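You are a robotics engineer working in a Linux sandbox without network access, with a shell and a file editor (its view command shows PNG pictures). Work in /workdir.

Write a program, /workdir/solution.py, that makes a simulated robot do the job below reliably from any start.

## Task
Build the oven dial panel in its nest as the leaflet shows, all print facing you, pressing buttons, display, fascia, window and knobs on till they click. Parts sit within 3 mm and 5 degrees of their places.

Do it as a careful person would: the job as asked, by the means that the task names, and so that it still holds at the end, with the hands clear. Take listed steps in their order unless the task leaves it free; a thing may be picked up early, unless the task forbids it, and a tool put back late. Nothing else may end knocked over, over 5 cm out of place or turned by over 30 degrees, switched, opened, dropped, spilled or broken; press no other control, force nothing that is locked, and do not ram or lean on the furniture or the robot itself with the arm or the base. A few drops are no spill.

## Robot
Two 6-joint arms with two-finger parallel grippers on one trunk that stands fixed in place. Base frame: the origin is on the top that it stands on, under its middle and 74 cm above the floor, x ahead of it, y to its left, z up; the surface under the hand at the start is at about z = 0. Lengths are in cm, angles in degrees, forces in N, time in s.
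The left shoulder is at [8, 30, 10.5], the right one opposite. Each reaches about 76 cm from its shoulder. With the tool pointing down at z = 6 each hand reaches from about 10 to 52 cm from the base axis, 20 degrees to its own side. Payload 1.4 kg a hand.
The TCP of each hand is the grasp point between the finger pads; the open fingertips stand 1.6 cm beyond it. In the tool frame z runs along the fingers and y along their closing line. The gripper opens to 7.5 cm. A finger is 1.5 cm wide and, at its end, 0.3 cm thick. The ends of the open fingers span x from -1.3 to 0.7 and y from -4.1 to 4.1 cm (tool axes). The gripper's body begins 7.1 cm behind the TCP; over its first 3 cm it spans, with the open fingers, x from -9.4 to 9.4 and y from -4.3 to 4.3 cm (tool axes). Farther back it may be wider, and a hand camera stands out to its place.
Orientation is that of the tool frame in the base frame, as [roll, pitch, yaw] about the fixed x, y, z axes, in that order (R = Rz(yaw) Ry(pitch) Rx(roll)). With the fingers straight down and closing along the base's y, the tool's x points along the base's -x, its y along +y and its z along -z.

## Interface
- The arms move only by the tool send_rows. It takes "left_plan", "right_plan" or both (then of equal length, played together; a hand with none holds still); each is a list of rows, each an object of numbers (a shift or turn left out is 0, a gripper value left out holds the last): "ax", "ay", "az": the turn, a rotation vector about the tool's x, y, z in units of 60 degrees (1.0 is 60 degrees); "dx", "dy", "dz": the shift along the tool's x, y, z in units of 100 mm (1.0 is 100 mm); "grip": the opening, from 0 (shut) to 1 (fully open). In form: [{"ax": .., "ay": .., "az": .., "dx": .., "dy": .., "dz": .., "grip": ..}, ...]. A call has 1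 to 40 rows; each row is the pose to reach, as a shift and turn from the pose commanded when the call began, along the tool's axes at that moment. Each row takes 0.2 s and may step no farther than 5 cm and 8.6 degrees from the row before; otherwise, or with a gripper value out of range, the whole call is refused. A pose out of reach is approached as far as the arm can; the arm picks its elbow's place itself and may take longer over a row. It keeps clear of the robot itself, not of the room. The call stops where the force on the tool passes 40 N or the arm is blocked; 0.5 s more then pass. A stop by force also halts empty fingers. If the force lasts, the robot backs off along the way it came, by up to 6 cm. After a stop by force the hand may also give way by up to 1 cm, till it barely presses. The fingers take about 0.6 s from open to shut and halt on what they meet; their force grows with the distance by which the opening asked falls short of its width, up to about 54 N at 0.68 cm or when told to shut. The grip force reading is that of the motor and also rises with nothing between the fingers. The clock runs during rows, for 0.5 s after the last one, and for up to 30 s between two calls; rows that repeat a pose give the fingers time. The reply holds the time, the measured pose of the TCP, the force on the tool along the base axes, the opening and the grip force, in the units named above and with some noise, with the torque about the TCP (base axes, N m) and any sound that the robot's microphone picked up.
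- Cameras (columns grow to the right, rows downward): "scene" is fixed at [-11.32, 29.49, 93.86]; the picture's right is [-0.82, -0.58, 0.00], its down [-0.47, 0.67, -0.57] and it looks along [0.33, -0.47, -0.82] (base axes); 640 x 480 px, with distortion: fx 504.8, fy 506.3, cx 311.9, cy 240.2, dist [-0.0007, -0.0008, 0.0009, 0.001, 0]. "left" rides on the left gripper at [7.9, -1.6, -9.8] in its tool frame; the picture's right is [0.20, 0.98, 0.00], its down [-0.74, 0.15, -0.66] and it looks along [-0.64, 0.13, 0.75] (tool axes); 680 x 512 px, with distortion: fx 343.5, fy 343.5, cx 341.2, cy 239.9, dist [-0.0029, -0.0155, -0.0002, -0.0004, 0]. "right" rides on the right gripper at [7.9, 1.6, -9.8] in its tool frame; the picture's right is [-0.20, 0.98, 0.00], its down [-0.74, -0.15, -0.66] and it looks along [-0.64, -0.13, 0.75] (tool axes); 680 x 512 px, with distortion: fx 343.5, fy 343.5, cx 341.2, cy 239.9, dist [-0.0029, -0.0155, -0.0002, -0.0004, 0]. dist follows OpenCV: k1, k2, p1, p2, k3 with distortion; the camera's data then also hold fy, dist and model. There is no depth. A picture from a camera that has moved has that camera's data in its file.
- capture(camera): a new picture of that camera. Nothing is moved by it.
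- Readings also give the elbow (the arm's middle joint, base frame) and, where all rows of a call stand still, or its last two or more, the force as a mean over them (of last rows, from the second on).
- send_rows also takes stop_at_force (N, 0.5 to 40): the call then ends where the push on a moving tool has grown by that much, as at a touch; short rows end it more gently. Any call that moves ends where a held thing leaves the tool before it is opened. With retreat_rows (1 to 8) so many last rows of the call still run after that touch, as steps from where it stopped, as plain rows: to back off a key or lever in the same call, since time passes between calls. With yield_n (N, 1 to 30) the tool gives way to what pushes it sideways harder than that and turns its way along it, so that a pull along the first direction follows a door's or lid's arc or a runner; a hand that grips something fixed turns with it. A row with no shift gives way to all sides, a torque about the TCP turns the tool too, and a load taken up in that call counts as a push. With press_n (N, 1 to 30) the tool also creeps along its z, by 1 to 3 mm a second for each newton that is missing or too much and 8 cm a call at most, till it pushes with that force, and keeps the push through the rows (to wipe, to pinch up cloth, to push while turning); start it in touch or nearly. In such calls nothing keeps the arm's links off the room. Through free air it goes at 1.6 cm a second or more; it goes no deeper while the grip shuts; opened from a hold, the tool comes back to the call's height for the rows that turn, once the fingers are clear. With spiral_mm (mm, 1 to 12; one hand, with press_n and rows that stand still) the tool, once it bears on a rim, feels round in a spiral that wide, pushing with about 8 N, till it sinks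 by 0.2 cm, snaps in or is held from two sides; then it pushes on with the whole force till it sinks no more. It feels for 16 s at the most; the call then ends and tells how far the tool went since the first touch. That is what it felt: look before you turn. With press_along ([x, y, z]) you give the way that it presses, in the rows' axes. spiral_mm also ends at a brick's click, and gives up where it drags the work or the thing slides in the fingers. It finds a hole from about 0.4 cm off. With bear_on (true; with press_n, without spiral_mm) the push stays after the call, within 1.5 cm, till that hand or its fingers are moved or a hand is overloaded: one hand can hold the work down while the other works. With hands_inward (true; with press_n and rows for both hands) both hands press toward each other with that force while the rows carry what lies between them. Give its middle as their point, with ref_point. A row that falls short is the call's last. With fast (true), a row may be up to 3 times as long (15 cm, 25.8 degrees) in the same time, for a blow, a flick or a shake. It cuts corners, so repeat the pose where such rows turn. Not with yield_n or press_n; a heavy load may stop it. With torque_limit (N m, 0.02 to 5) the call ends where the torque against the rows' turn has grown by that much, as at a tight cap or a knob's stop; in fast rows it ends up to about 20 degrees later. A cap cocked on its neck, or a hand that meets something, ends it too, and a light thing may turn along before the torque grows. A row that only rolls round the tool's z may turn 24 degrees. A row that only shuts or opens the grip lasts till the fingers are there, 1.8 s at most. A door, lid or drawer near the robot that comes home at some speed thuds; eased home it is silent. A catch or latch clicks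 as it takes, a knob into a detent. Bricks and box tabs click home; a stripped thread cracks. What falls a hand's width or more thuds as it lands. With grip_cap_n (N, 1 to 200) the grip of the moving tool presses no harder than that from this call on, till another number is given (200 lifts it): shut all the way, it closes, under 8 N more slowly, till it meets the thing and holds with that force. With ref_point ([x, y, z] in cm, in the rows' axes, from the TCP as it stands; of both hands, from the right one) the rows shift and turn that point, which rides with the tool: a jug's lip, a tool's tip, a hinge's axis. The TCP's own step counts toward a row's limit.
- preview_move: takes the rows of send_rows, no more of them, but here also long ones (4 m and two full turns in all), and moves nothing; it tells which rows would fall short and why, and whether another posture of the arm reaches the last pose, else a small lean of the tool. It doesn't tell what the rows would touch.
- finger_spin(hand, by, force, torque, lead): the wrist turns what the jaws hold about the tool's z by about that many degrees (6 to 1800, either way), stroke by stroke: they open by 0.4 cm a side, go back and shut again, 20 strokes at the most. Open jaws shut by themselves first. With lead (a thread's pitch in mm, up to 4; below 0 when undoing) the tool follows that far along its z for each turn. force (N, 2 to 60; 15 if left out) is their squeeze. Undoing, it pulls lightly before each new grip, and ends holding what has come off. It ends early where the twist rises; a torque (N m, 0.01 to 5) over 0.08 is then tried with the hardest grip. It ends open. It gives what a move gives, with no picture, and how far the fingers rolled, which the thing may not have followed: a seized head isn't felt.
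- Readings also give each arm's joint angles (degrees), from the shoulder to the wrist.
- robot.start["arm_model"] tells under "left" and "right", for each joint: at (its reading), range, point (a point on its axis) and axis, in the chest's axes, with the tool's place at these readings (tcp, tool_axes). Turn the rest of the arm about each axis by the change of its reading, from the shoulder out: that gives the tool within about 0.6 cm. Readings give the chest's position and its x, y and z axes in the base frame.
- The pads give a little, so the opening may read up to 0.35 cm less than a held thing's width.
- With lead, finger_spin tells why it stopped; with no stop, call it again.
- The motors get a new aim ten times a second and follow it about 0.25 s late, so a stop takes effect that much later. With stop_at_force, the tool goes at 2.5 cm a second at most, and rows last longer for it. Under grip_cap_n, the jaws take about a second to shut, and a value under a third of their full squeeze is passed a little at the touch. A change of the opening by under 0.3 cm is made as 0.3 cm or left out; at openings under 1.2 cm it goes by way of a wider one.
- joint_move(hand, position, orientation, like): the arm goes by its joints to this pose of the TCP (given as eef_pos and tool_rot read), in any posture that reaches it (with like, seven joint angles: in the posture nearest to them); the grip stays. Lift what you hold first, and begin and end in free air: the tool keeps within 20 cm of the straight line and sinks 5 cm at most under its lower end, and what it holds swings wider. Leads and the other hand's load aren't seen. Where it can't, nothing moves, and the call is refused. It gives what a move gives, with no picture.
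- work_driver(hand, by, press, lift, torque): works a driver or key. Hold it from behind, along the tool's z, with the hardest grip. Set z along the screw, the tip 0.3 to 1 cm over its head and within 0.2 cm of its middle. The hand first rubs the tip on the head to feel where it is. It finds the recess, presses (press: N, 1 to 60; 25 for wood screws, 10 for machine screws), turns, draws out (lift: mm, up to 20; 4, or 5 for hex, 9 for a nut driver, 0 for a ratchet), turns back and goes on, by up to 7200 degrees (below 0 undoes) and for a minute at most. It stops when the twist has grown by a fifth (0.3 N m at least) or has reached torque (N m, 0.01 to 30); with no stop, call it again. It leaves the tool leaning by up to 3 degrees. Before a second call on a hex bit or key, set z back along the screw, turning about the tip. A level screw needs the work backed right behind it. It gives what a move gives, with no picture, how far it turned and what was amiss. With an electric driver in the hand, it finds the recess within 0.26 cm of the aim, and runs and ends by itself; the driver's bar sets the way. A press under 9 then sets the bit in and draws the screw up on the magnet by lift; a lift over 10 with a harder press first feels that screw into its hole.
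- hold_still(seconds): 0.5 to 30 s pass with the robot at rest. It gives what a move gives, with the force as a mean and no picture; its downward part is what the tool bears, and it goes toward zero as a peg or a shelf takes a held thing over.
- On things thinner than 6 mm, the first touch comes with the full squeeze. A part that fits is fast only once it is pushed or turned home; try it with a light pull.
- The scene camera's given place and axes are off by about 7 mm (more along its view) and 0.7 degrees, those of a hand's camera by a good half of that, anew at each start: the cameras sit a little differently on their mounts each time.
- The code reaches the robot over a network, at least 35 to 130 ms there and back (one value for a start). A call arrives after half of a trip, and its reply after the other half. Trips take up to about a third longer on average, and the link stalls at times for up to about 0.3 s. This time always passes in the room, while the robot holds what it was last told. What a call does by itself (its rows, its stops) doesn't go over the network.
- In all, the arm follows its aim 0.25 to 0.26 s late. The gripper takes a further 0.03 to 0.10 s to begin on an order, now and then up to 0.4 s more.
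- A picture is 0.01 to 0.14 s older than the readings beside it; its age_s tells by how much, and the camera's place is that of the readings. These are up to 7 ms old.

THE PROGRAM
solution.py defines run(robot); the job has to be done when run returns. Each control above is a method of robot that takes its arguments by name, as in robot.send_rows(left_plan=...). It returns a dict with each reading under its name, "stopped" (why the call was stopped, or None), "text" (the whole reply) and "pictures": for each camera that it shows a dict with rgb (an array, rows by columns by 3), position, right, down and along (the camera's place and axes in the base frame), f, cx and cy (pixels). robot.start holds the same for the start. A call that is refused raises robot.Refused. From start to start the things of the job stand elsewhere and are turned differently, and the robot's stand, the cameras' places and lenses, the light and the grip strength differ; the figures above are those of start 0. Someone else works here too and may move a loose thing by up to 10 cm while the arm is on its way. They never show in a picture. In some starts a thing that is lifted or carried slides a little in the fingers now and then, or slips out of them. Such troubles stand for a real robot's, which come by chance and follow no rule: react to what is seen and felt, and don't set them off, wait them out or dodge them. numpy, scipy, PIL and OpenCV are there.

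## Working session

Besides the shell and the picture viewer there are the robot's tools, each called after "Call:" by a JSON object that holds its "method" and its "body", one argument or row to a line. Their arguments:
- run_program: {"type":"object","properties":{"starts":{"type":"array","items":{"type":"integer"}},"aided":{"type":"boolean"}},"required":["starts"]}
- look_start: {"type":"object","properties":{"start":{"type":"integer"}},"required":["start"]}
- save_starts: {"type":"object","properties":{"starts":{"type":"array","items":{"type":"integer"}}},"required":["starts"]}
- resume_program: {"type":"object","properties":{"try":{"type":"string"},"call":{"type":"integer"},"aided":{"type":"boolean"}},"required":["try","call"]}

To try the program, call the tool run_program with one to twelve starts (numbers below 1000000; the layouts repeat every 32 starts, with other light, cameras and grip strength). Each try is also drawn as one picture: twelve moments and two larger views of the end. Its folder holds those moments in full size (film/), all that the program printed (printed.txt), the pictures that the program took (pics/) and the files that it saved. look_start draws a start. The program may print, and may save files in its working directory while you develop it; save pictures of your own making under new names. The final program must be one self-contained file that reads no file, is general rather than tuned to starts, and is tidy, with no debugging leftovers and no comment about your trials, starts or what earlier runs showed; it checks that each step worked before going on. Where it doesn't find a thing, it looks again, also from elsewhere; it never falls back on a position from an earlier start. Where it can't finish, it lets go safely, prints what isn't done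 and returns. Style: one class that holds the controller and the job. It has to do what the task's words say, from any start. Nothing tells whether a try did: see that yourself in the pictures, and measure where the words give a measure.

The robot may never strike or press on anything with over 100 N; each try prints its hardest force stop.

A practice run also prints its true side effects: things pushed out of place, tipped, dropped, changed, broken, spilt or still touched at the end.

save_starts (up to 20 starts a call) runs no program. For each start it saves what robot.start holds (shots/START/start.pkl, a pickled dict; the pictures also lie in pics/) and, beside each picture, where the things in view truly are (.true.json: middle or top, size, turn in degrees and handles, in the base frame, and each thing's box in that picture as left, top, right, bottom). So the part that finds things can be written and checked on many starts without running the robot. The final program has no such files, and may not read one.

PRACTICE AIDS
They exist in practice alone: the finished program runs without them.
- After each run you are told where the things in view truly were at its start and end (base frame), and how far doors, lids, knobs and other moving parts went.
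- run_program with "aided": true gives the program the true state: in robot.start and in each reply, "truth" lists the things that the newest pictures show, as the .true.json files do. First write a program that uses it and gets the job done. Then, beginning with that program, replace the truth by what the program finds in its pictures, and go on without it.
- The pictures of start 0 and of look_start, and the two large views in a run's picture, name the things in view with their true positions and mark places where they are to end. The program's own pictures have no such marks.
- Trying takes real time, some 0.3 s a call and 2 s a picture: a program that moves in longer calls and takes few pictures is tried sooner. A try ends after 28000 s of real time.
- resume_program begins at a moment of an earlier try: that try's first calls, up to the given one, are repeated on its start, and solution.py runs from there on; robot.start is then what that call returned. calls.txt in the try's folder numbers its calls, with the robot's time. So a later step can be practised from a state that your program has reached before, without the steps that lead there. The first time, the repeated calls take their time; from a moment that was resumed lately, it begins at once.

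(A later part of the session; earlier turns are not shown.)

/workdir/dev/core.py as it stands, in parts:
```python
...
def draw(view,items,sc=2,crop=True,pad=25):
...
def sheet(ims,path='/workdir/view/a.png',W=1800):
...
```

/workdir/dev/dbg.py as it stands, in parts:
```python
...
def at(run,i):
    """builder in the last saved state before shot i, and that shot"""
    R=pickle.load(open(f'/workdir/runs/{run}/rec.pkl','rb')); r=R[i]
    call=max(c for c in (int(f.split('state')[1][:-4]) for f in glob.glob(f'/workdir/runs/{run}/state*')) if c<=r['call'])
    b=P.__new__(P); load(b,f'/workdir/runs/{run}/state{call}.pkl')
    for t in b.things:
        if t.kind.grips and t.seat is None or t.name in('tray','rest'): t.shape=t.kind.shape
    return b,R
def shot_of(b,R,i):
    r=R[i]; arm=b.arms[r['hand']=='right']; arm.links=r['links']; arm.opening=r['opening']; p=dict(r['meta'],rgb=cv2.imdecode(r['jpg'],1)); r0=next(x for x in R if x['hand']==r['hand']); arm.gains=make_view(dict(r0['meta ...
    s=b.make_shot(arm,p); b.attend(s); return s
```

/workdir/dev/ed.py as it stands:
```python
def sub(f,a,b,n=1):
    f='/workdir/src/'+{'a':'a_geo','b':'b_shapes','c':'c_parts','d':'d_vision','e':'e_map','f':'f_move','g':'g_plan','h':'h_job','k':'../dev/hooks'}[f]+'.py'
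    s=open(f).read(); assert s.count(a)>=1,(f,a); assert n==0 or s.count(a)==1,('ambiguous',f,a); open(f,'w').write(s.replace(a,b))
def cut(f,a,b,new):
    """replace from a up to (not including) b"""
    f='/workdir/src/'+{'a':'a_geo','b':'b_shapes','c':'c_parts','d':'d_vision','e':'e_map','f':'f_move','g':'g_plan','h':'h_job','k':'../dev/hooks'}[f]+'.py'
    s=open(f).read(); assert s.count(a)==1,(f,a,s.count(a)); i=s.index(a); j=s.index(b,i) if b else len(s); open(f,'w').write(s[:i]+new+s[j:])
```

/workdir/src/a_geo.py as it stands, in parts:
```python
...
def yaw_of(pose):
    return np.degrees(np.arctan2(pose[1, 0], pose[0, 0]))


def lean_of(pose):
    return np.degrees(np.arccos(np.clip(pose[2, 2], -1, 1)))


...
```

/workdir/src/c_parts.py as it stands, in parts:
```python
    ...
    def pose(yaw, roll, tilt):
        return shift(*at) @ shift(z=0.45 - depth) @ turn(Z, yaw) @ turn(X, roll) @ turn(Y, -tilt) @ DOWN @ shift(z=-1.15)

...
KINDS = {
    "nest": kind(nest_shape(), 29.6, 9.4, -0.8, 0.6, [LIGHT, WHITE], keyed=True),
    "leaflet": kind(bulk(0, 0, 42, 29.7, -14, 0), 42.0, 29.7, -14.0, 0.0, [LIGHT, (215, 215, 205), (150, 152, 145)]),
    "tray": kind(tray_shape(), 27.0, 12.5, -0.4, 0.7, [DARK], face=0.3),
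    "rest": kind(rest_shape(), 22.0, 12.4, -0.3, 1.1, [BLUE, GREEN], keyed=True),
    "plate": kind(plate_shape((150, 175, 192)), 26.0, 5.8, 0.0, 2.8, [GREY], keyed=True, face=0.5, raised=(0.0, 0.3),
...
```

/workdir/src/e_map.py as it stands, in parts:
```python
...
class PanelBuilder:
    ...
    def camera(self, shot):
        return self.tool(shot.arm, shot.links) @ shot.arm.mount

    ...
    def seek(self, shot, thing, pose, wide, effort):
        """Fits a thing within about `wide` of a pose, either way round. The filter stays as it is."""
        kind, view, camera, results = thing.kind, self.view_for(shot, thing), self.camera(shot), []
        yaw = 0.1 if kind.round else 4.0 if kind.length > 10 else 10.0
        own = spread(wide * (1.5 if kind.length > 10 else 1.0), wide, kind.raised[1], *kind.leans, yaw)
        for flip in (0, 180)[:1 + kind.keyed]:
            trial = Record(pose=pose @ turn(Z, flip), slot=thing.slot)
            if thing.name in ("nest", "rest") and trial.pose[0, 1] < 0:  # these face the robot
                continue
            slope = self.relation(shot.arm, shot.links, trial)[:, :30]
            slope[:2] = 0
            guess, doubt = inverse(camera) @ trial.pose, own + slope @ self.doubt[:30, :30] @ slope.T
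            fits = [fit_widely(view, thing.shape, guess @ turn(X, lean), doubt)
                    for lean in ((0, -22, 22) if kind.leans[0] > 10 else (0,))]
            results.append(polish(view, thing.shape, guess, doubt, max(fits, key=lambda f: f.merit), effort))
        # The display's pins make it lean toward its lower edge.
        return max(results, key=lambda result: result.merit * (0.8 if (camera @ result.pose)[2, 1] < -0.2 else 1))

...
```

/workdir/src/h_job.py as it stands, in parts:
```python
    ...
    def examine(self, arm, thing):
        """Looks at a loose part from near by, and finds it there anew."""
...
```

```bash
cd /workdir && cat src/h_job.py dev/hooks.py build.sh
```

```text
    # ------------------------------------------------------------ taking, setting down and seating

    def posture(self, arm, tool):
        links = self.links_for(arm, tool, 0.5)
        if links is None:
            raise Hitch("a place is out of reach")
        return links

    def examine(self, arm, thing):
        """Looks at a loose part from near by, and finds it there anew."""
        shot = self.look(arm)
        result = self.seek(shot, thing, thing.pose, 0.6, 240)
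        thing.result = result  # DEV
        if result.share < 0.45 or result.count < 20:
            self.refuted.append((thing.name, thing.pose[:2, 3]))
            raise Hitch("the %s isn't where it was" % thing.name)
        self.accept(shot, thing, result)

    def take(self, thing, pick):
        """Grips a part and lifts it. False if it lies so differently that the grip has to be planned anew."""
        arm, grip = pick.arm, pick.grip

        def goal(height):
            """The grip, drawn up between the fingers."""
            closing = (thing.pose @ pick.turn @ grip.shut)[:3, 1]
            return shift(*(height * unit(Z - closing[2] * closing))) @ thing.pose @ pick.turn @ grip.pose

        opening = min(grip.width + 1.5, 7.5)
        self.travel(arm, self.posture(arm, shift(z=3.0) @ goal(0)), opening)
        self.examine(arm, thing)
        change = to_twist(inverse(pick.pose) @ thing.pose)
        if (np.linalg.norm(change[:3]) > 1.5 or np.linalg.norm(change[3:]) > 15
                or self.hold_cost(arm, goal(0), self.hand_points(opening - 0.5), self.obstacles(thing), 2.0) is None):
            return False
        self.glide(arm, goal(1.8))
        if not self.measure(self.look(arm), thing):
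            self.examine(arm, thing)
        self.settle(arm, goal(1.6), TIPS, grip.width / 2, 0.2)
        self.glide(arm, goal(0))
        if self.above(arm, goal(0), TIPS) > 0.6:
            raise Hitch("the fingers met something over the %s" % thing.name)
        self.settle(arm, goal(0), TIPS, grip.width / 2, 0.07)
        self.set_fingers(arm, 0.0)
        if not grip.width - 0.5 < arm.opening < grip.width + 0.2 + grip.skew / 25:
            raise Hitch("the fingers missed the %s" % thing.name)
        # Shutting centres the part between the pads and squares it to them.
        thing.pose = thing.pose @ pick.turn
        slope, lever = self.relation(arm, arm.links, thing), adjoint(grip.pose @ shift(*TIPS))
        off = to_twist(inverse(thing.pose @ grip.pose) @ self.tool(arm)) * [1, 0, 1, 0, 1, 0]
        thing.taken = thing.grasp = inverse(grip.shut @ to_pose(off))
        seating = spread(*[0.05 + grip.skew / 80] * 3, 0.7 + grip.skew / 2, 2.5, 0.7 + grip.skew / 2)
        thing.taken_doubt = slope @ self.doubt @ slope.T / 2 + lever @ seating @ lever.T
        thing.slid_doubt = thing.taken_doubt + lever @ spread(0.25, 0, 0.3, 0, 8, 0) @ lever.T
        thing.pick, thing.squeezed = pick, arm.opening
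        arm.held, thing.pose = thing, None
        self.glide(arm, shift(z=3.0) @ self.tool(arm))
        return True

    def above(self, arm, goal, point):
        """How much higher a point of the tool is than at the goal."""
        return (apply(self.tool(arm), point) - apply(goal, point))[2]

    def lower(self, arm, goal, point, stages):
        """Lowers the tool toward a pose, to these heights over it, till something bears it; returns its last height."""
        for stage in stages:
            slack = arm.slack
            self.glide(arm, shift(z=stage) @ goal, 0.3)
            left = self.above(arm, goal, point)
            self.staged(arm, goal, point, stage)  # DEV
            if left > stage + 0.2:
                arm.slack = slack
                break
        return left

    def release(self, arm, room):
        """Opens the fingers and lifts them clear."""
        thing, arm.held = arm.held, None
        self.put(thing, self.tool(arm) @ thing.grasp, spread(0.3, 0.3, 0.2, 3, 3, 3))
        self.set_fingers(arm, thing.pick.grip.width + room)
        self.glide(arm, shift(z=3.0) @ self.tool(arm))

    def set_down(self, arm, pose):
        thing = arm.held
        thing.moves += 1
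        self.travel(arm, self.posture(arm, shift(z=3.0) @ pose @ inverse(thing.grasp)))
        self.look(arm)
        self.glide(arm, shift(z=1.2) @ pose @ inverse(thing.grasp))
        self.lower(arm, pose @ inverse(thing.grasp), TIPS, (0.4, -0.1))
        self.ease(arm)
        self.release(arm, 1.5)
        self.examine(arm, thing)

    def insert(self, arm, step, turned):
        """Pushes the held part into its seat, trying beside it where it meets something. True if it clicked."""
        thing, kind = arm.held, arm.held.kind

        def goal(height, offset=(0, 0)):
            return self.seat_of(step) @ turned @ shift(z=height) @ inverse(thing.grasp) @ shift(*offset)

        def foot():
            return apply(thing.grasp, [0, 0, kind.low])

        hover = self.hover_height(thing, step)
        self.travel(arm, self.posture(arm, goal(hover)))
        self.look(arm)
        self.glide(arm, goal(hover - 0.5))
        for offset in SEARCH:
            self.glide(arm, goal(kind.entry + 0.7, offset))
            for _ in range(3):
                if not {"nest", "board"} & set(self.look(arm).shows):
                    raise Hitch("the panel can't be seen")
                if not self.settle(arm, goal(kind.entry + 0.55, offset), foot(), kind.length / 2, 0.08):
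                    break
            # Going straight down, the joints keep their way, so each stage makes up for the errors of the last.
            tool = self.tool(arm)
            home = shift(*(apply(goal(0, offset), foot()) - apply(tool, foot()))) @ tool
            stages = [kind.entry + 0.25, *np.arange(kind.entry - 0.05, kind.tight, -0.6), kind.tight - 0.1]
            left = self.lower(arm, home, foot(), stages)
            self.snapped = False
            for force in (8, 15, 22, 30) if kind.clicks else (6, 12)[:1 + (left > 0.15)]:
                if not self.snapped and not arm.adrift and (force < 20 or left < kind.tight + 0.15):
                    self.push(arm, shift(z=max(left - 0.3, min(left, 0.1))) @ home, foot(), -force * Z)
                    left = self.above(arm, home, foot())
            self.ease(arm)
            if self.above(arm, goal(0), foot()) > 0.15:
                self.look(arm)
            if self.above(arm, goal(0), foot()) < (0.4 if self.snapped else 0.25):
                return self.snapped
            self.glide(arm, shift(z=kind.entry + 1.2 - self.above(arm, goal(0), foot())) @ self.tool(arm))
            if arm.adrift:
                self.resync(arm)
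        raise Hitch("the %s doesn't go in" % thing.name)

    def press(self, arm, thing):
        """Presses on a part with the fingertips. True if it clicks."""
        tool = self.tool(arm)
        goal = shift(*(apply(thing.pose, [0, 0, thing.kind.high]) - apply(tool, FOREMOST))) @ tool
        self.set_fingers(arm, thing.kind.span)
        self.glide(arm, shift(z=0.6) @ goal)
        self.settle(arm, shift(z=0.4) @ goal, FOREMOST, 0.0, 0.1)
        self.snapped = False
        self.lower(arm, goal, FOREMOST, (0.0,))
        for force in (12, 22, 30):
            if not self.snapped:
                self.push(arm, goal, FOREMOST, -force * Z)
        self.ease(arm)
        self.glide(arm, shift(z=2.0) @ self.tool(arm))
        self.set_fingers(arm, thing.pick.grip.width + 0.6)
        return self.snapped

    def height_seen(self, arm, thing, step, turned):
        """How far above its seat a picture shows a part, or None if it doesn't show it there."""
        tip = 8 / max(thing.kind.length, 4)
        for again in (False, True):
            if again:
                self.glide(arm, self.tool(arm, self.raised(arm, arm.links, 2.0)))
            thing.pose = None
            shot = self.look(arm)
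            self.put(thing, self.seat_of(step) @ turned, spread(0.07, 0.07, 0.4, 1.5, tip, tip), self.named[step.base])
            expected = self.expect(shot, thing)
            result = fit_well(shot.view, thing.kind.carried, expected.pose, expected.doubt)
            thing.result = result  # DEV
            self.kept(shot, thing)  # DEV
            if result.share > 0.33:
                self.learn(expected, result)
                return (inverse(self.seat_of(step)) @ thing.pose)[2, 3]
        return None

    def seat(self, arm, step, turned):
        """Fits the held part, lets go, and checks that it is home."""
        thing = arm.held
        clicked = self.insert(arm, step, turned)
        self.release(arm, 0.6)
        height = self.height_seen(arm, thing, step, turned)
        if thing.kind.clicks and not clicked and height is not None:
            clicked = self.press(arm, thing)
            height = self.height_seen(arm, thing, step, turned)
        if not clicked and (height is None or height > 0.35):
            raise Hitch("the %s isn't in its seat" % thing.name)
        if thing.kind.clicks and not clicked:
            self.unheard.append(thing.name)
        self.add_to_panel(thing, step)

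    def add_to_panel(self, thing, step):
        """Makes a fitted part one with the landmark that it sits on. To the other landmark it only hides things."""
        base = self.named[step.base]
        play = spread(0.07, 0.07, 0.05, 0.4, 0.15, 0.3) if thing is self.board else np.zeros((6, 6))
        self.put(thing, base.pose @ inverse(base.seat) @ step.seat, play, base)
        thing.seat = step.seat
        for landmark in (self.nest, self.board):
            if landmark.seat is not None and landmark is not thing:
                shape = moved(thing.kind.fitted, inverse(landmark.seat) @ step.seat)
                shows = landmark is base and thing is not self.board
                landmark.shape = joined([landmark.shape, shape if shows else plain(shape)])
        if step.base == "board" or step.name == "fascia":
            self.loosen(self.board, spread(0.04, 0.04, 0.01, 0, 0, 0.15))
        self.steps.pop(0)

    # ------------------------------------------------------------ the job

    def advance(self):
        """Takes one part, and seats it or sets it down in a better place."""
        step = self.steps[0]
        way = self.plan(step)
        if self.take(way.thing, way.pick):
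            if way.seats:
                self.seat(way.pick.arm, step, way.place.turn)
            else:
                self.set_down(way.pick.arm, way.place.pose @ way.place.turn)

    def withdraw(self, arm):
        """Lifts a hand clear, sets down what it holds, and parks it."""
        if not arm.held and arm.grip == 0 and arm.opening > 0.3:
            self.set_fingers(arm, arm.opening + 1.0)
        up = self.raised(arm, arm.links, 4.0 if self.tool(arm)[2, 3] < 11 else 0.0)
        self.glide(arm, self.tool(arm, up))
        if arm.held:
            way = self.detour(arm.held, [arm.held.pick])
            if way is None:
                raise Hitch("there is no room for the %s" % arm.held.name)
            self.set_down(arm, way.place.pose @ way.place.turn)
        self.park(arm)

    def clear_hands(self):
        for arm in self.arms:
            if not arm.parked:
                self.withdraw(arm)

    def build(self):
        for arm in self.arms:
            self.find_mount(arm, self.robot.start["pictures"][arm.hand])
        lost, tries, reason = True, 0, None
        while self.steps and tries < 10:
            left = len(self.steps)
            try:
                if lost:
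                    self.survey()
                lost = False
                self.advance()
            except (Hitch, self.robot.Refused) as hitch:
                lost, reason = True, hitch
                self.hitched(hitch)  # DEV
            tries = tries + 1 if len(self.steps) == left else 0
        for _ in range(3):
            try:
                self.clear_hands()
            except (Hitch, self.robot.Refused):
                continue
        if self.steps:
            print("Not fitted: %s (%s)." % (", ".join(step.name for step in self.steps), reason))
        if self.unheard:
            print("In place, but no click was heard: %s." % ", ".join(self.unheard))


def run(robot):
    PanelBuilder(robot).build()


# ---------------------------------------------------------------- DEV HOOKS (not part of the final file)
import pickle, traceback, time, zlib, sys, os
np.set_printoptions(precision=2, suppress=True, linewidth=200)
LOGF = None; REC = []; CTL = []; NOTES = []
RESUME = None; STOP_AFTER = None
def log(*a): print(*a, file=LOGF, flush=True)
def wrap(name, before=None, after=None):
    f = getattr(PanelBuilder, name); static = isinstance(PanelBuilder.__dict__[name], staticmethod)
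    def g(self, *a, **k):
        c = before(self, *a, **k) if before else None
        r = f(*a, **k) if static else f(self, *a, **k)
        if after: after(self, r, c, *a, **k)
        return r
    setattr(PanelBuilder, name, g)
def res(t, r=None): r = r or t.result; return '%s s%.2f n%d' % (t.name, r.share, r.count)
def b_send(self, arm, rows, *a, **k): return arm.joints.copy(), arm.command.copy(), self.calls
def a_send(self, r, c, arm, rows, *a, **k):
    CTL.append((arm.hand, sys._getframe(3 if sys._getframe(2).f_code.co_name == 'steer' else 2).f_code.co_name, c[0], c[1], rows[-1], arm.joints.copy(), len(rows), arm.held and arm.held.name))
def b_note(self, arm, reply):
    extra = [l for l in reply['text'].split('\n') if not l.startswith(('left_', 'right_', 'left joints', 'right joints', 'clock', 'chest', 'head', 'stops so far'))]
    if extra: log('      TEXT', extra, 'call', self.calls)
def a_shot(self, r, c, arm, picture):
    r.i = len(REC); REC.append(dict(hand=arm.hand, jpg=cv2.imencode('.jpg', picture['rgb'], [1, 95])[1], meta={k: v for k, v in picture.items() if k != 'rgb'}, opening=arm.opening, mount=arm.mount, fits=[], cam=self.camera(r), call=self.calls, links=r.links))
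def keep(self, shot, t, result, tag=''):
    REC[shot.i]['fits'].append((t.name + tag, result.pose, result.share, result.count, len(STEPS) - len(self.steps)))
def a_measure(self, r, c, shot, t):
    if t.result.count:
        keep(self, shot, t, t.result)
        if not self.surveying and t.name not in ('tray', 'rest'): log('      #%d' % shot.i, res(t), r, 'moved', to_twist(inverse(c) @ t.result.pose))
def b_measure(self, shot, t): return inverse(self.camera(shot)) @ t.pose
def a_held(self, r, c, shot):
    t = shot.arm.held; keep(self, shot, t, t.result, '*'); slid = t.taken is not c
    log('      #%d held' % shot.i, res(t), '| s%.2f n%d' % (t.slid.share, t.slid.count), 'SLID' if slid else 'vs taken', to_twist(inverse(c) @ t.grasp), 'w %.2f' % shot.arm.opening)
    if slid: NOTES.append('slid ' + t.name)
def a_accept(self, r, c, shot, t, result):
    keep(self, shot, t, result)
    if not self.surveying: log('      #%d accept %s s%.2f n%d' % (shot.i, t.name, result.share, result.count), t.pose[:3, 3], 'yaw %.1f lean %.1f' % (yaw_of(t.pose), lean_of(t.pose)))
def b_survey(self): self.surveying = True; log('SURVEY call', self.calls, 'shot', len(REC))
def a_survey(self, r, c):
    self.surveying = False
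    log('  ' + '; '.join('%s %s' % (t.name, 'MISSING' if t.pose is None else '%.1f,%.1f,%.0f c%.0f s%.0f' % (*t.pose[:2, 3], yaw_of(t.pose), t.best.colour * 100, t.best.share * 100)) for t in self.things if t.seat is None and (t.pose is None or getattr(t, 'best', None))))
def b_take(self, t, pick): log('  take', t.name, t.pose[:3, 3], pick.arm.hand, 'tilt', pick.grip.tilt, 'w', pick.grip.width, 'cost %.1f' % pick.cost, 'q', self.links_for(pick.arm, pick.pose @ pick.turn @ pick.grip.pose).round(), 'call', self.calls)
def a_take(self, r, c, t, pick):
    if r: log('    taken: w %.2f' % t.squeezed, 'off', to_twist(pick.grip.pose @ t.taken))
    else: log('    REPLAN'); NOTES.append('replan ' + t.name)
def a_settle(self, r, c, arm, goal, point, *a): log('    settle %d calls' % (self.calls - c), apply(self.tool(arm), point) - apply(goal, point), to_twist(self.tool(arm) @ inverse(goal))[3:])
def a_lower(self, r, c, arm, goal, point, h): log('    lower: left %.2f' % r, apply(self.tool(arm), point) - apply(goal, point), to_twist(self.tool(arm) @ inverse(goal))[3:], 'F', self.reply[arm.hand + '_wrist_force'])
def where(self, arm):
    if arm.held: return to_twist(inverse(self.seat_of(self.steps[0])) @ self.tool(arm) @ arm.held.grasp)
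    return apply(inverse(self.seat_of(self.steps[0])) @ self.tool(arm), FOREMOST)
def a_push(self, r, c, arm, goal, point, force): log('    push %.0f' % np.linalg.norm(force), where(self, arm), 'F', self.reply[arm.hand + '_wrist_force'])
def a_ease(self, r, c, arm): log('    eased', where(self, arm)[:3], 'F', self.reply[arm.hand + '_wrist_force'])
def b_add(self, t, step): log('    SEATED', t.name, to_twist(inverse(self.seat_of(step)) @ t.pose))
def hitched(self, h):
    if 'where it was' in str(h): log('      last seek s%.2f n%d' % self.sought)
    log('HITCH', h, 'call', self.calls, 'shot', len(REC), 'in', '>'.join(f.name for f in traceback.extract_tb(h.__traceback__) if f.name != 'g')); NOTES.append('H:%s' % str(h)[:60]); self.surveying = False
    if len([n for n in NOTES if n.startswith('H:')]) >= MAX_HITCHES: raise RuntimeError('hitches')
PanelBuilder.hitched = hitched
def surprised(self, shot, r): log('      #%d SURPRISE s%.2f n%d' % (shot.i, r.share, r.count)); NOTES.append('surprise')
PanelBuilder.surprised = surprised
def kept(self, shot, t): keep(self, shot, t, t.result); log('      #%d at seat' % shot.i, res(t))
PanelBuilder.kept = kept
def staged(self, arm, goal, point, stage): e = apply(self.tool(arm), point) - apply(goal, point); log('      stage %.2f' % stage, e, 'F', self.reply[arm.hand + '_wrist_force'])
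PanelBuilder.staged = staged
def b_advance(self):
    if STOP_AFTER is not None and len(STEPS) - len(self.steps) >= STOP_AFTER: raise RuntimeError('stop')
    save(self); log('STEP', self.steps[0].name, self.steps[0].seat[:3, 3], 'call', self.calls, 'clock', self.reply['clock'], 'real %.0f cpu %.0f' % (time.time() - T0, time.process_time()))
wrap('send', b_send, a_send); wrap('note', b_note); wrap('make_shot', None, a_shot); wrap('measure', b_measure, a_measure); wrap('measure_held', lambda self, shot: shot.arm.held.taken, a_held)
wrap('seek', None, lambda self, r, *a: setattr(self, 'sought', (r.share, r.count))); wrap('accept', None, a_accept); wrap('survey', b_survey, a_survey); wrap('take', b_take, a_take); wrap('settle', lambda self, *a: self.calls, a_settle)
wrap('lower', None, a_lower); wrap('push', None, a_push); wrap('ease', None, a_ease); wrap('add_to_panel', b_add); wrap('advance', b_advance)
wrap('set_down', lambda self, arm, pose: log('  set down at', pose[:3, 3], round(yaw_of(pose))))
wrap('seat', lambda self, arm, step, turned: log('  seat', arm.held.name, 'q', self.posture(arm, self.seat_of(step) @ turned @ inverse(arm.held.grasp)).round(), 'call', self.calls))
wrap('press', lambda self, arm, t: (log('  PRESS', t.name), NOTES.append('press ' + t.name)))
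wrap('height_seen', None, lambda self, r, c, *a: log('    height seen', r and round(r, 2)))
wrap('resync', None, lambda self, r, c, arm: log('    resync', arm.joints - arm.command))
wrap('travel', None, lambda self, r, c, *a, **k: self.spare < 0 and (log('    TIGHT ROUTE %.1f' % self.spare), NOTES.append('tight %.1f' % self.spare)))
def save(self):
    for t in self.things:
        t.result = t.slid = None
    d = {k: v for k, v in self.__dict__.items() if k != 'robot'}; d['reply'] = {k: v for k, v in self.reply.items() if k != 'pictures'}
    open('state%d.pkl' % self.calls, 'wb').write(zlib.compress(pickle.dumps(d), 1))
def load(b, path):
    b.__dict__.update(pickle.loads(zlib.decompress(open(path, 'rb').read()))); b.steps = STEPS[len(STEPS) - len(b.steps):]
    for a in b.arms: a.barred = getattr(a, 'barred', [])
    for t in b.things:
        if t.shape is t.kind.shape: t.shape = KINDS[t.name].shape
        t.kind = KINDS[t.name]; t.moves = getattr(t, 'moves', 0)
class Counting:
    def __init__(s, robot): s.r = robot; s.start = robot.start; s.Refused = robot.Refused; s.b = None
    def __getattr__(s, k):
        f = getattr(s.r, k)
        def g(**kw):
            s.b.calls += 1; return f(**kw)
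        return g
MAX_HITCHES = 4
def run(robot):
    global LOGF, T0
    LOGF = open('log.txt', 'w'); T0 = time.time(); c = Counting(robot)
    if RESUME:
        b = c.b = PanelBuilder.__new__(PanelBuilder); b.robot = c; load(b, RESUME); b.find_mount = lambda *a: 1; c.start = dict(pictures=dict(left=0, right=0))
        b.survey = lambda: b.__dict__.pop('survey')
    else:
        b = c.b = PanelBuilder(c); b.calls = 0; b.surveying = False
    try: b.build()
    except Exception as e: log(traceback.format_exc()[-900:]); print('FAILED', repr(e), len(b.steps), 'left')
    finally:
        log('END calls', b.calls, 'real %.0f cpu %.0f' % (time.time() - T0, time.process_time())); pickle.dump(REC, open('rec.pkl', 'wb')); pickle.dump(CTL, open('ctl.pkl', 'wb'))
        print('; '.join(NOTES))
#!/bin/sh
# build.sh [final]
cd /workdir; if [ "$1" = final ]; then cat src/*.py > solution.py; else cat src/*.py dev/hooks.py $1 > solution.py; fi; python -c "import ast;ast.parse(open('/workdir/solution.py').read())"; wc -l solution.py
```

```bash
cd /workdir/dev && cat t_a.py dbg.py digest.py; ls; nproc; free -g
```

```text
exec(open('dbg.py').read())
ims=[]
for i in (92,106,120):
  b,R=at('017_start33',i); s=shot_of(b,R,i); t=b.named['display']; b.shoot=lambda arm:s; print(yaw_of(t.pose),t.pose[2,:3]); p0=t.pose
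  b.examine(s.arm,t); print(t.result.share,t.result.count,t.pose[:3,3],lean_of(t.pose),yaw_of(t.pose),t.pose[2,:3]); ims.append(draw(s.view,[(t.shape,t.result.pose)],4))
sheet(ims)
"""helpers to replay shots of a run with the state before them"""
import sys,os,glob
exec(open('/workdir/dev/mock.py').read().split("if __name__")[0])
_c=open('/workdir/dev/core.py').read(); exec(_c[_c.index('def draw'):_c.index('def diff')])
LOGF=open('pre.txt','w')
def at(run,i):
    """builder in the last saved state before shot i, and that shot"""
    R=pickle.load(open(f'/workdir/runs/{run}/rec.pkl','rb')); r=R[i]
    call=max(c for c in (int(f.split('state')[1][:-4]) for f in glob.glob(f'/workdir/runs/{run}/state*')) if c<=r['call'])
    b=P.__new__(P); load(b,f'/workdir/runs/{run}/state{call}.pkl')
    for t in b.things:
        if t.kind.grips and t.seat is None or t.name in('tray','rest'): t.shape=t.kind.shape
    return b,R
def shot_of(b,R,i):
    r=R[i]; arm=b.arms[r['hand']=='right']; arm.links=r['links']; arm.opening=r['opening']; p=dict(r['meta'],rgb=cv2.imdecode(r['jpg'],1)); r0=next(x for x in R if x['hand']==r['hand']); arm.gains=make_view(dict(r0['meta'],rgb=cv2.imdecode(r0['jpg'],1))).gains
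    s=b.make_shot(arm,p); b.attend(s); return s
"""digest.py RUN [starts]: one line per start: per part 'name:tries(left..)force height'"""
import sys,glob,re
for d in sorted(glob.glob(f'/workdir/runs/{sys.argv[1]}_start*'),key=lambda p:int(p.split('start')[1])):
    s=d.split('start')[1]
    if len(sys.argv)>2 and s not in sys.argv[2].split(','): continue
    out=[]; cur=None
    for l in open(d+'/log.txt'):
        if l.startswith('  seat '): cur=[l.split()[1][:3],[],'']; out.append(cur)
        elif l.startswith('  set down'): out.append(['~'+name,[],'']); cur=None
        elif l.startswith('  take'): name=l.split()[1][:3]; cur=None
        elif l.startswith('SURVEY'): out.append(['S',[],'']); cur=None
        elif l.startswith('HITCH'): out.append(['!'+l[6:l.index(' call')][-28:]+'!',[],'']); cur=None
        elif l.startswith('END'): out.append([l.strip()[4:],[],''])
        elif cur:
            if 'lower: left' in l: cur[1].append('%.0f'%(float(l.split()[2])*10))
            elif 'PRESS' in l: cur[1].append('P')
            elif 'heard' in l and cur[1]: cur[1][-1]+='*'
            elif '  push ' in l and float(l.split()[1])>12: cur[1][-1]+='+'
            elif 'height seen' in l: h=l.split()[-1]; cur[2]='' if h!='None' and abs(float(h))<.15 else '='+h
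    print(s+':',' '.join(c[0]+(':'+','.join(c[1]) if c[1] else '')+c[2] for c in out))
core.py
data.py
dbg.py
digest.py
e1.py
e2.py
e3.py
e4.py
e5.py
e6.py
ed.py
hooks.py
kin.py
ml.py
mm.py
mock.py
mont.py
nest_d.pkl
ortho0.py
pm.py
rv.py
sv.py
t.py
t_a.py
t_board.py
t_c2.py
t_c3.py
t_ctl.py
t_ctl2.py
t_ctl3.py
t_d.py
t_det.py
t_err.py
t_fing.py
t_m.py
t_nest.py
t_opt.py
t_ortho.py
t_plate.py
t_prev.py
t_share.py
t_sv.py
t_v.py
t_w.py
t_wb.py
x1.py
xlib.py
2
               total        used        free      shared  buff/cache   available
Mem:               3           0           3           0           0           3
Swap:              0           0           0
```

```bash
cd /workdir/dev && export OMP_NUM_THREADS=1 OPENBLAS_NUM_THREADS=1 && python - <<'E'
from ed import *
sub('e',"result.merit * (0.8 if (camera @ result.pose)[2, 1] < -0.2 else 1))","result.merit * (1 + 0.6 * min(0, (camera @ result.pose)[2, 1])))")
E
python t_a.py; cd .. && ./build.sh
```

```text
99.74524026062 [0.01 0.58 0.82]
0.8852504736559651 69.93478741882124 [44.79 69.42  1.15] 41.76179354445704 99.14432112183123 [-0.    0.67  0.75]
99.69128348926426 [0.01 0.57 0.82]
0.8353139639791526 65.98980315435305 [44.77 69.58  1.22] 40.774154201968116 -80.06168267242494 [-0.01 -0.65  0.76]
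99.74723294765519 [0.01 0.57 0.82]
0.8150066651480308 64.38552654669444 [44.84 69.53  1.21] 40.51727338520432 -79.63171379196687 [-0.01 -0.65  0.76]
1767 solution.py
```

View /workdir/view/a.png

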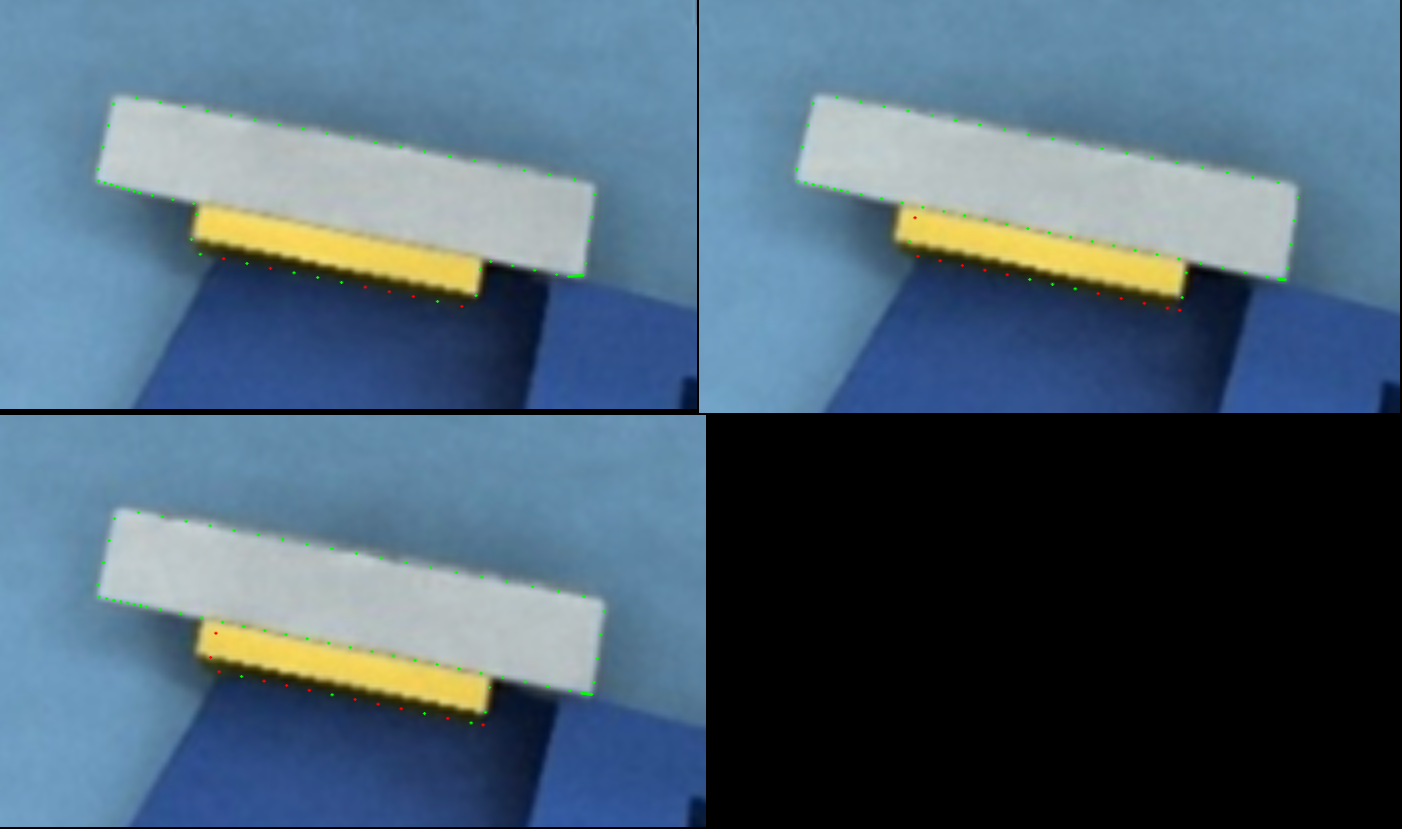

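```bash
cd /workdir/dev && export OMP_NUM_THREADS=1 OPENBLAS_NUM_THREADS=1 && cat > t_a.py <<'E'
exec(open('dbg.py').read())
ims=[]
_p=polish
def polish(view,shape,guess,doubt,best,effort):
    r=_p(view,shape,guess,doubt,best,effort)
    if shape is KINDS['display'].shape:
        for x in (best,r):
            w=b.camera(s)@x.pose; print('    eff',effort,'share %.2f merit %.1f'%(x.share,x.merit),w[:3,3],'yaw %.0f'%yaw_of(w),w[2,:3])
    return r
for i in (92,106,120):
  b,R=at('017_start33',i); s=shot_of(b,R,i); t=b.named['display']; b.shoot=lambda arm:s; print(yaw_of(t.pose),t.pose[2,:3]); p0=t.pose
  b.examine(s.arm,t); print(t.result.share,t.result.count,t.pose[:3,3],lean_of(t.pose),yaw_of(t.pose),t.pose[2,:3]); ims.append(draw(s.view,[(t.shape,t.result.pose)],4))
sheet(ims)
E
python t_a.py
```

```text
99.74524026062 [0.01 0.58 0.82]
    eff 240 share 0.89 merit 61.9 [44.84 69.45  1.11] yaw 100 [0.01 0.67 0.74]
    eff 240 share 0.89 merit 61.9 [44.84 69.45  1.11] yaw 100 [0.01 0.67 0.74]
    eff 240 share 0.66 merit 43.2 [44.83 69.44  1.24] yaw -81 [ 0.   -0.59  0.81]
    eff 240 share 0.82 merit 53.6 [44.82 69.45  1.12] yaw -80 [-0.01 -0.66  0.75]
    eff 50 share 0.45 merit 19.5 [44.65 69.4   1.62] yaw 99 [-0.    0.4   0.92]
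    eff 50 share 0.45 merit 19.5 [44.65 69.4   1.62] yaw 99 [-0.    0.4   0.92]
    eff 50 share 0.86 merit 58.9 [44.81 69.43  1.13] yaw 99 [-0.    0.67  0.75]
    eff 50 share 0.86 merit 58.9 [44.81 69.43  1.13] yaw 99 [-0.    0.67  0.75]
0.8852504736559651 69.93478741882124 [44.79 69.42  1.15] 41.76179354445704 99.14432112183123 [-0.    0.67  0.75]
99.69128348926426 [0.01 0.57 0.82]
    eff 240 share 0.58 merit 33.5 [44.81 69.59  1.46] yaw 100 [0.01 0.48 0.88]
    eff 240 share 0.85 merit 43.3 [44.76 69.55  1.23] yaw 98 [-0.02  0.66  0.75]
    eff 240 share 0.66 merit 43.2 [44.83 69.6   1.28] yaw -79 [-0.02 -0.59  0.81]
    eff 240 share 0.84 merit 55.1 [44.78 69.58  1.21] yaw -80 [-0.01 -0.66  0.76]
    eff 50 share 0.44 merit 18.6 [44.63 69.53  1.7 ] yaw 99 [-0.    0.4   0.92]
    eff 50 share 0.45 merit 19.7 [44.64 69.54  1.69] yaw 99 [-0.    0.39  0.92]
    eff 50 share 0.84 merit 42.6 [44.73 69.54  1.25] yaw 98 [-0.02  0.66  0.75]
    eff 50 share 0.84 merit 42.6 [44.73 69.54  1.25] yaw 98 [-0.02  0.66  0.75]
0.8495626912031733 50.9737614721904 [44.72 69.53  1.26] 41.27903092098048 98.17099088270439 [-0.02  0.66  0.75]
99.74723294765519 [0.01 0.57 0.82]
    eff 240 share 0.60 merit 35.1 [44.89 69.54  1.44] yaw 100 [0.02 0.48 0.88]
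    eff 240 share 0.83 merit 41.0 [44.99 69.59  1.07] yaw 94 [-0.08  0.66  0.74]
    eff 240 share 0.65 merit 41.4 [44.89 69.54  1.28] yaw -80 [-0.01 -0.59  0.81]
    eff 240 share 0.82 merit 52.5 [44.84 69.53  1.19] yaw -80 [-0.01 -0.66  0.75]
    eff 50 share 0.44 merit 18.7 [44.63 69.48  1.74] yaw 99 [0.   0.39 0.92]
    eff 50 share 0.45 merit 19.7 [44.65 69.48  1.73] yaw 99 [0.   0.39 0.92]
    eff 50 share 0.83 merit 41.4 [44.82 69.49  1.21] yaw 97 [-0.03  0.66  0.75]
    eff 50 share 0.83 merit 41.4 [44.82 69.49  1.21] yaw 97 [-0.03  0.66  0.75]
0.8268136239184098 49.60881743510459 [44.8  69.49  1.23] 41.31891950412315 97.33662283652919 [-0.03  0.66  0.75]
```

Call:
{"method": "run_program", "body": {
  "starts": [39,33,34,69]
}}

```text
start 39: the program ran to its end; ended at 1199 s after 680 calls; force stops 1, the hardest at 40 N; side effects: none; picture: runs/019_start39/film.png
truly, at the start (base frame, cm): grey back plate middle [18.2, 45.6, 1.4], turned -77.0 degrees; dial board middle [21.8, 15.7, 2.3], turned 133.0 degrees; brass spacer middle [25.0, -10.4, 1.3], turned -90.0 degrees; brass spacer middle [25.0, -14.2, 1.3], turned -90.0 degrees; brass spacer middle [24.9, -18.0, 1.3], turned -90.0 degrees; brass spacer middle [24.9, -21.8, 1.3], turned -90.0 degrees; red button middle [19.7, -22.4, 1.3], turned -90.0 degrees; orange button middle [19.8, -10.4, 1.3], turned -90.0 degrees; yellow button middle [19.7, -30.4, 1.3], turned -90.0 degrees; white button middle [19.7, -18.4, 1.3], turned -90.0 degrees; blue button middle [19.7, -26.4, 1.3], turned -90.0 degrees; green button middle [19.8, -14.4, 1.3], turned -90.0 degrees; silver-topped knob middle [24.9, -25.9, 1.3], turned -90.0 degrees; silver-topped knob middle [24.9, -30.6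, 1.3], turned -90.0 degrees; digit display middle [30.9, 31.6, 0.8], turned 85.0 degrees; black fascia middle [47.7, -26.0, 1.7], turned -69.0 degrees
truly, at the end (base frame, cm): grey back plate middle [28.5, 14.5, 2.2], turned -90.0 degrees; dial board middle [28.5, 14.5, 4.6], turned -90.0 degrees; red button middle [28.5, 22.2, 4.4], turned -137.0 degrees; orange button middle [28.5, 20.4, 4.4], turned -104.0 degrees; yellow button middle [28.5, 18.6, 4.4], turned -47.0 degrees; white button middle [28.5, 10.4, 4.4], turned 45.0 degrees; blue button middle [28.5, 8.6, 4.4], turned -105.0 degrees; green button middle [28.5, 6.8, 4.4], turned 165.0 degrees; silver-topped knob middle [28.5, 25.1, 5.9], turned 29.0 degrees; silver-topped knob middle [28.5, 3.9, 5.9], turned -90.0 degrees; digit display middle [28.5, 14.5, 3.8], turned -91.0 degrees; black fascia middle [28.5, 14.5, 3.3], turned -90.0 degrees; display window middle [28.5, 14.5, 5.2], turned 90.0 degrees; board rest middle [39.8, 45.3, 0.7], turned -91.0 degrees; panel parts tray middle [22.3, -20.4, 0.6], turned -90.0 degrees
replan display

start 33: the program ran to its end; ended at 1341 s after 723 calls; force stops 0; side effects: none; picture: runs/019_start33/film.png
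truly, at the start (base frame, cm): grey back plate middle [16.5, 51.6, 1.4], turned -151.0 degrees; dial board middle [34.8, 61.1, 3.1], turned -89.0 degrees; brass spacer middle [26.1, 0.9, 1.3], turned -70.0 degrees; brass spacer middle [27.4, -2.6, 1.3], turned -70.0 degrees; brass spacer middle [28.8, -6.2, 1.3], turned -70.0 degrees; brass spacer middle [30.1, -9.7, 1.3], turned -70.0 degrees; red button middle [25.4, -12.1, 1.3], turned -70.0 degrees; orange button middle [21.2, -0.9, 1.3], turned -70.0 degrees; yellow button middle [28.2, -19.6, 1.3], turned -70.0 degrees; white button middle [24.0, -8.4, 1.3], turned -70.0 degrees; blue button middle [26.8, -15.9, 1.3], turned -70.0 degrees; green button middle [22.6, -4.6, 1.3], turned -70.0 degrees; silver-topped knob middle [31.5, -13.6, 1.3], turned -70.0 degrees; silver-topped knob middle [33.2, -18.0, 1.3], turned -70.0 degrees; black fascia middle [47.7, -13.1, 1.7], turned 85.0 degrees; display window middle [43.4, 55.0, 1.4], turned -85.0 degrees
truly, at the end (base frame, cm): grey back plate middle [28.5, 24.5, 2.2], turned -90.0 degrees; dial board middle [28.4, 24.5, 4.6], turned -90.0 degrees; red button middle [28.4, 32.2, 4.4], turned -83.0 degrees; orange button middle [28.4, 30.4, 4.4], turned -99.0 degrees; yellow button middle [28.4, 28.6, 4.4], turned -97.0 degrees; white button middle [28.4, 20.4, 4.4], turned -10.0 degrees; blue button middle [28.4, 18.6, 4.4], turned 155.0 degrees; green button middle [28.4, 16.8, 4.4], turned -100.0 degrees; silver-topped knob middle [28.4, 35.1, 5.9], turned -9.0 degrees; silver-topped knob middle [28.4, 13.9, 5.9], turned -9.0 degrees; digit display middle [28.4, 24.5, 3.8], turned -90.0 degrees; black fascia middle [28.5, 24.5, 3.3], turned -90.0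 degrees; display window middle [28.5, 24.5, 5.2], turned 89.0 degrees; board rest middle [39.3, 59.2, 0.7], turned -85.0 degrees; panel parts tray middle [27.2, -9.3, 0.6], turned -70.0 degrees; leaflet middle [60.1, 25.1, 13.3], turned -88.0 degrees
slid spacer; H:the yellow isn't where it was; slid yellow; replan display; slid display

start 34: the program ran to its end; ended at 1578 s after 793 calls; force stops 0; side effects: none; picture: runs/019_start34/film.png
truly, at the start (base frame, cm): grey back plate middle [16.6, 50.6, 1.4], turned 136.0 degrees; dial board middle [43.0, 68.0, 1.9], turned 169.0 degrees; brass spacer middle [22.8, 1.0, 1.3], turned -69.0 degrees; brass spacer middle [24.1, -2.5, 1.3], turned -69.0 degrees; brass spacer middle [25.5, -6.1, 1.3], turned -69.0 degrees; brass spacer middle [26.8, -9.6, 1.3], turned -69.0 degrees; red button middle [22.2, -12.0, 1.3], turned -69.0 degrees; orange button middle [17.9, -0.8, 1.3], turned -69.0 degrees; yellow button middle [25.1, -19.5, 1.3], turned -69.0 degrees; white button middle [20.8, -8.3, 1.3], turned -69.0 degrees; blue button middle [23.6, -15.8, 1.3], turned -69.0 degrees; green button middle [19.3, -4.6, 1.3], turned -69.0 degrees; silver-topped knob middle [28.3, -13.4, 1.3], turned -69.0 degrees; silver-topped knob middle [30.0, -17.8, 1.3], turned -69.0 degrees; digit display middle [57.0, 56.1, 0.6], turned 97.0 degrees; black fascia middle [50.9, -15.4, 1.7], turned -66.0 degrees
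truly, at the end (base frame, cm): grey back plate middle [28.5, 24.5, 2.2], turned -90.0 degrees; dial board middle [28.5, 24.5, 4.6], turned -90.0 degrees; red button middle [28.5, 32.2, 4.4], turned 66.0 degrees; orange button middle [28.5, 30.4, 4.4], turned -84.0 degrees; yellow button middle [28.5, 28.6, 4.4], turned -119.0 degrees; white button middle [28.5, 20.4, 4.4], turned 7.0 degrees; blue button middle [28.5, 18.6, 4.4], turned 21.0 degrees; green button middle [28.5, 16.8, 4.4], turned -84.0 degrees; silver-topped knob middle [28.6, 35.1, 5.9], turned -115.0 degrees; silver-topped knob middle [28.5, 13.9, 5.9], turned 66.0 degrees; digit display middle [28.5, 24.5, 3.8], turned -90.0 degrees; black fascia middle [28.5, 24.5, 3.3], turned -90.0 degrees; display window middle [28.5, 24.5, 5.2], turned 90.0 degrees; board rest middle [36.3, 54.8, 0.7], turned -91.0 degrees; leaflet middle [55.4, 29.4, 13.3], turned -88.0 degrees; panel parts tray middle [23.9, -9.2, 0.6], turned -69.0 degrees
H:a straight move is out of reach; slid blue; tight -0.1

start 69: the program ran to its end; ended at 972 s after 558 calls; force stops 0; side effects: none; picture: runs/019_start69/film.png
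truly, at the start (base frame, cm): grey back plate middle [21.2, 12.9, 1.4], turned 63.0 degrees; dial board middle [46.9, 24.9, 1.9], turned -65.0 degrees; brass spacer middle [30.6, -41.4, 1.3], turned -89.0 degrees; brass spacer middle [30.7, -45.2, 1.3], turned -89.0 degrees; brass spacer middle [30.8, -49.0, 1.3], turned -89.0 degrees; brass spacer middle [30.9, -52.8, 1.3], turned -89.0 degrees; red button middle [25.7, -53.6, 1.3], turned -89.0 degrees; orange button middle [25.4, -41.6, 1.3], turned -89.0 degrees; yellow button middle [25.9, -61.6, 1.3], turned -89.0 degrees; white button middle [25.6, -49.6, 1.3], turned -89.0 degrees; blue button middle [25.8, -57.6, 1.3], turned -89.0 degrees; green button middle [25.5, -45.6, 1.3], turned -89.0 degrees; silver-topped knob middle [31.0, -56.9, 1.3], turned -89.0 degrees; silver-topped knob middle [31.1, -61.6, 1.3], turned -89.0 degrees; digit display middle [40.8, -19.5, 0.6], turned 69.0 degrees; black fascia middle [41.6, -47.3, 1.7], turned -87.0 degrees
truly, at the end (base frame, cm): grey back plate middle [28.5, -20.5, 2.2], turned -90.0 degrees; red button middle [28.5, -12.8, 4.4], turned -30.0 degrees; orange button middle [28.5, -14.6, 4.4], turned 46.0 degrees; white button middle [28.5, -24.6, 4.4], turned -29.0 degrees; blue button middle [28.5, -26.4, 4.4], turned -121.0 degrees; green button middle [28.5, -28.2, 4.4], turned -134.0 degrees; silver-topped knob middle [28.5, -31.1, 5.9], turned -28.0 degrees; silver-topped knob middle [28.5, -9.9, 5.9], turned -28.0 degrees; black fascia middle [28.5, -20.5, 3.3], turned -90.0 degrees; display window middle [28.5, -20.5, 5.2], turned -90.0 degrees; panel parts tray middle [28.3, -51.5, 0.6], turned -89.0 degrees; pink parts rack middle [30.0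, 72.5, 0.8], turned -90.0 degrees; board rest middle [38.6, 13.5, 0.7], turned -95.0 degrees
```

```bash
cd /workdir && python dev/digest.py 019; grep -n "HITCH\|SLID\|stopped\|TIGHT" runs/019_start*/log.txt | cut -c1-260; ls runs/019_start69 runs/019_start69/film | head -60
```

```text
33: S pla:0=-0.15 spa:-2 spa:-2=-0.15 spa:-1 spa:0 boa:-1 red:0*+ ora:-0*+ ~yel !he yellow isn't where it was! S yel:-0* whi:-1* blu:0* gre:3* ~dis ~dis dis:7*+ ~fas fas:6+,5+,5+,5+,4++*+ win:1+*+ kno:1*+ kno:-0* calls 723 real 2176 cpu 141
34: S ~pla pla:0 spa:-1=-0.21 spa:-1 spa:0 spa:-0 ~boa boa:0 red:0* ora:-1* !traight move is out of reach! S ~yel yel:-0* whi:-0*+ blu:1* gre:0* ~dis dis:7*+ ~fas fas:5+,2++*+ win:2++*+ kno:1* kno:-0*+ calls 793 real 2561 cpu 216
39: S ~boa ~dis pla:1=-0.16 spa:-0 spa:-0 spa:10 spa:-1 boa:-0 red:-2*+ ora:-1* ~yel yel:-0*+ whi:4+*+ blu:-1*+ gre:-0* dis:7+++,6+++,6*+ ~fas fas:0+*+ win:0+*+ ~kno kno:-0*+ kno:1* calls 680 real 1997 cpu 97
69: S pla:-1 spa:0 spa:0 spa:-1 spa:-1 ~boa boa:-0 red:-0*+ ora:0*+ yel:-0* whi:-1*+ blu:-0*+ gre:1*+ dis:6*+ fas:1+*+ ~win win:2+*+ kno:0*+ kno:0*+ calls 558 real 1617 cpu 84
runs/019_start33/log.txt:43:      #24 held spacer s0.26 n7 | s0.56 n13 SLID [-0.01  0.01  0.25  0.01 -1.34 -0.  ] w 1.05
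runs/019_start33/log.txt:278:HITCH the yellow isn't where it was call 291 shot 68 in build>advance>take>examine
runs/019_start33/log.txt:289:      #83 held yellow s0.31 n5 | s0.87 n12 SLID [0.14 0.   0.19 0.04 0.75 0.  ] w 1.26
runs/019_start33/log.txt:422:      #108 held display s0.50 n13 | s0.53 n35 SLID [  0.03   0.02   0.18 -26.45   1.25   2.97] w 4.87
runs/019_start34/log.txt:285:HITCH a straight move is out of reach call 350 shot 86 in build>advance>take>glide
runs/019_start34/log.txt:365:      #146 held blue s0.02 n0 | s0.86 n10 SLID [ 0.12 -0.    0.09 -0.04 -5.32 -0.  ] w 1.25
runs/019_start34/log.txt:415:    TIGHT ROUTE -0.1
runs/019_start39/log.txt:364:      TEXT ['heard: snap', 'stopped in row 4 (right hand): the force on the tool passed its limit at 40 N (the readings are from after the stop); the commanded pose is now the measured one'] call 372
runs/019_start69:
calls.txt
ctl.pkl
film
film.png
log.txt
pics
printed.txt
rec.pkl
solution.py
state115.pkl
state144.pkl
state170.pkl
state189.pkl
state219.pkl
state24.pkl
state245.pkl
state274.pkl
state307.pkl
state332.pkl
state358.pkl
state385.pkl
state413.pkl
state448.pkl
state467.pkl
state493.pkl
state524.pkl
state57.pkl
state90.pkl

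runs/019_start69/film:
00_0s.png
01_22s.png
02_93s.png
03_126s.png
04_161s.png
05_205s.png
06_292s.png
07_385s.png
08_485s.png
09_600s.png
10_835s.png
11_972s.png
```

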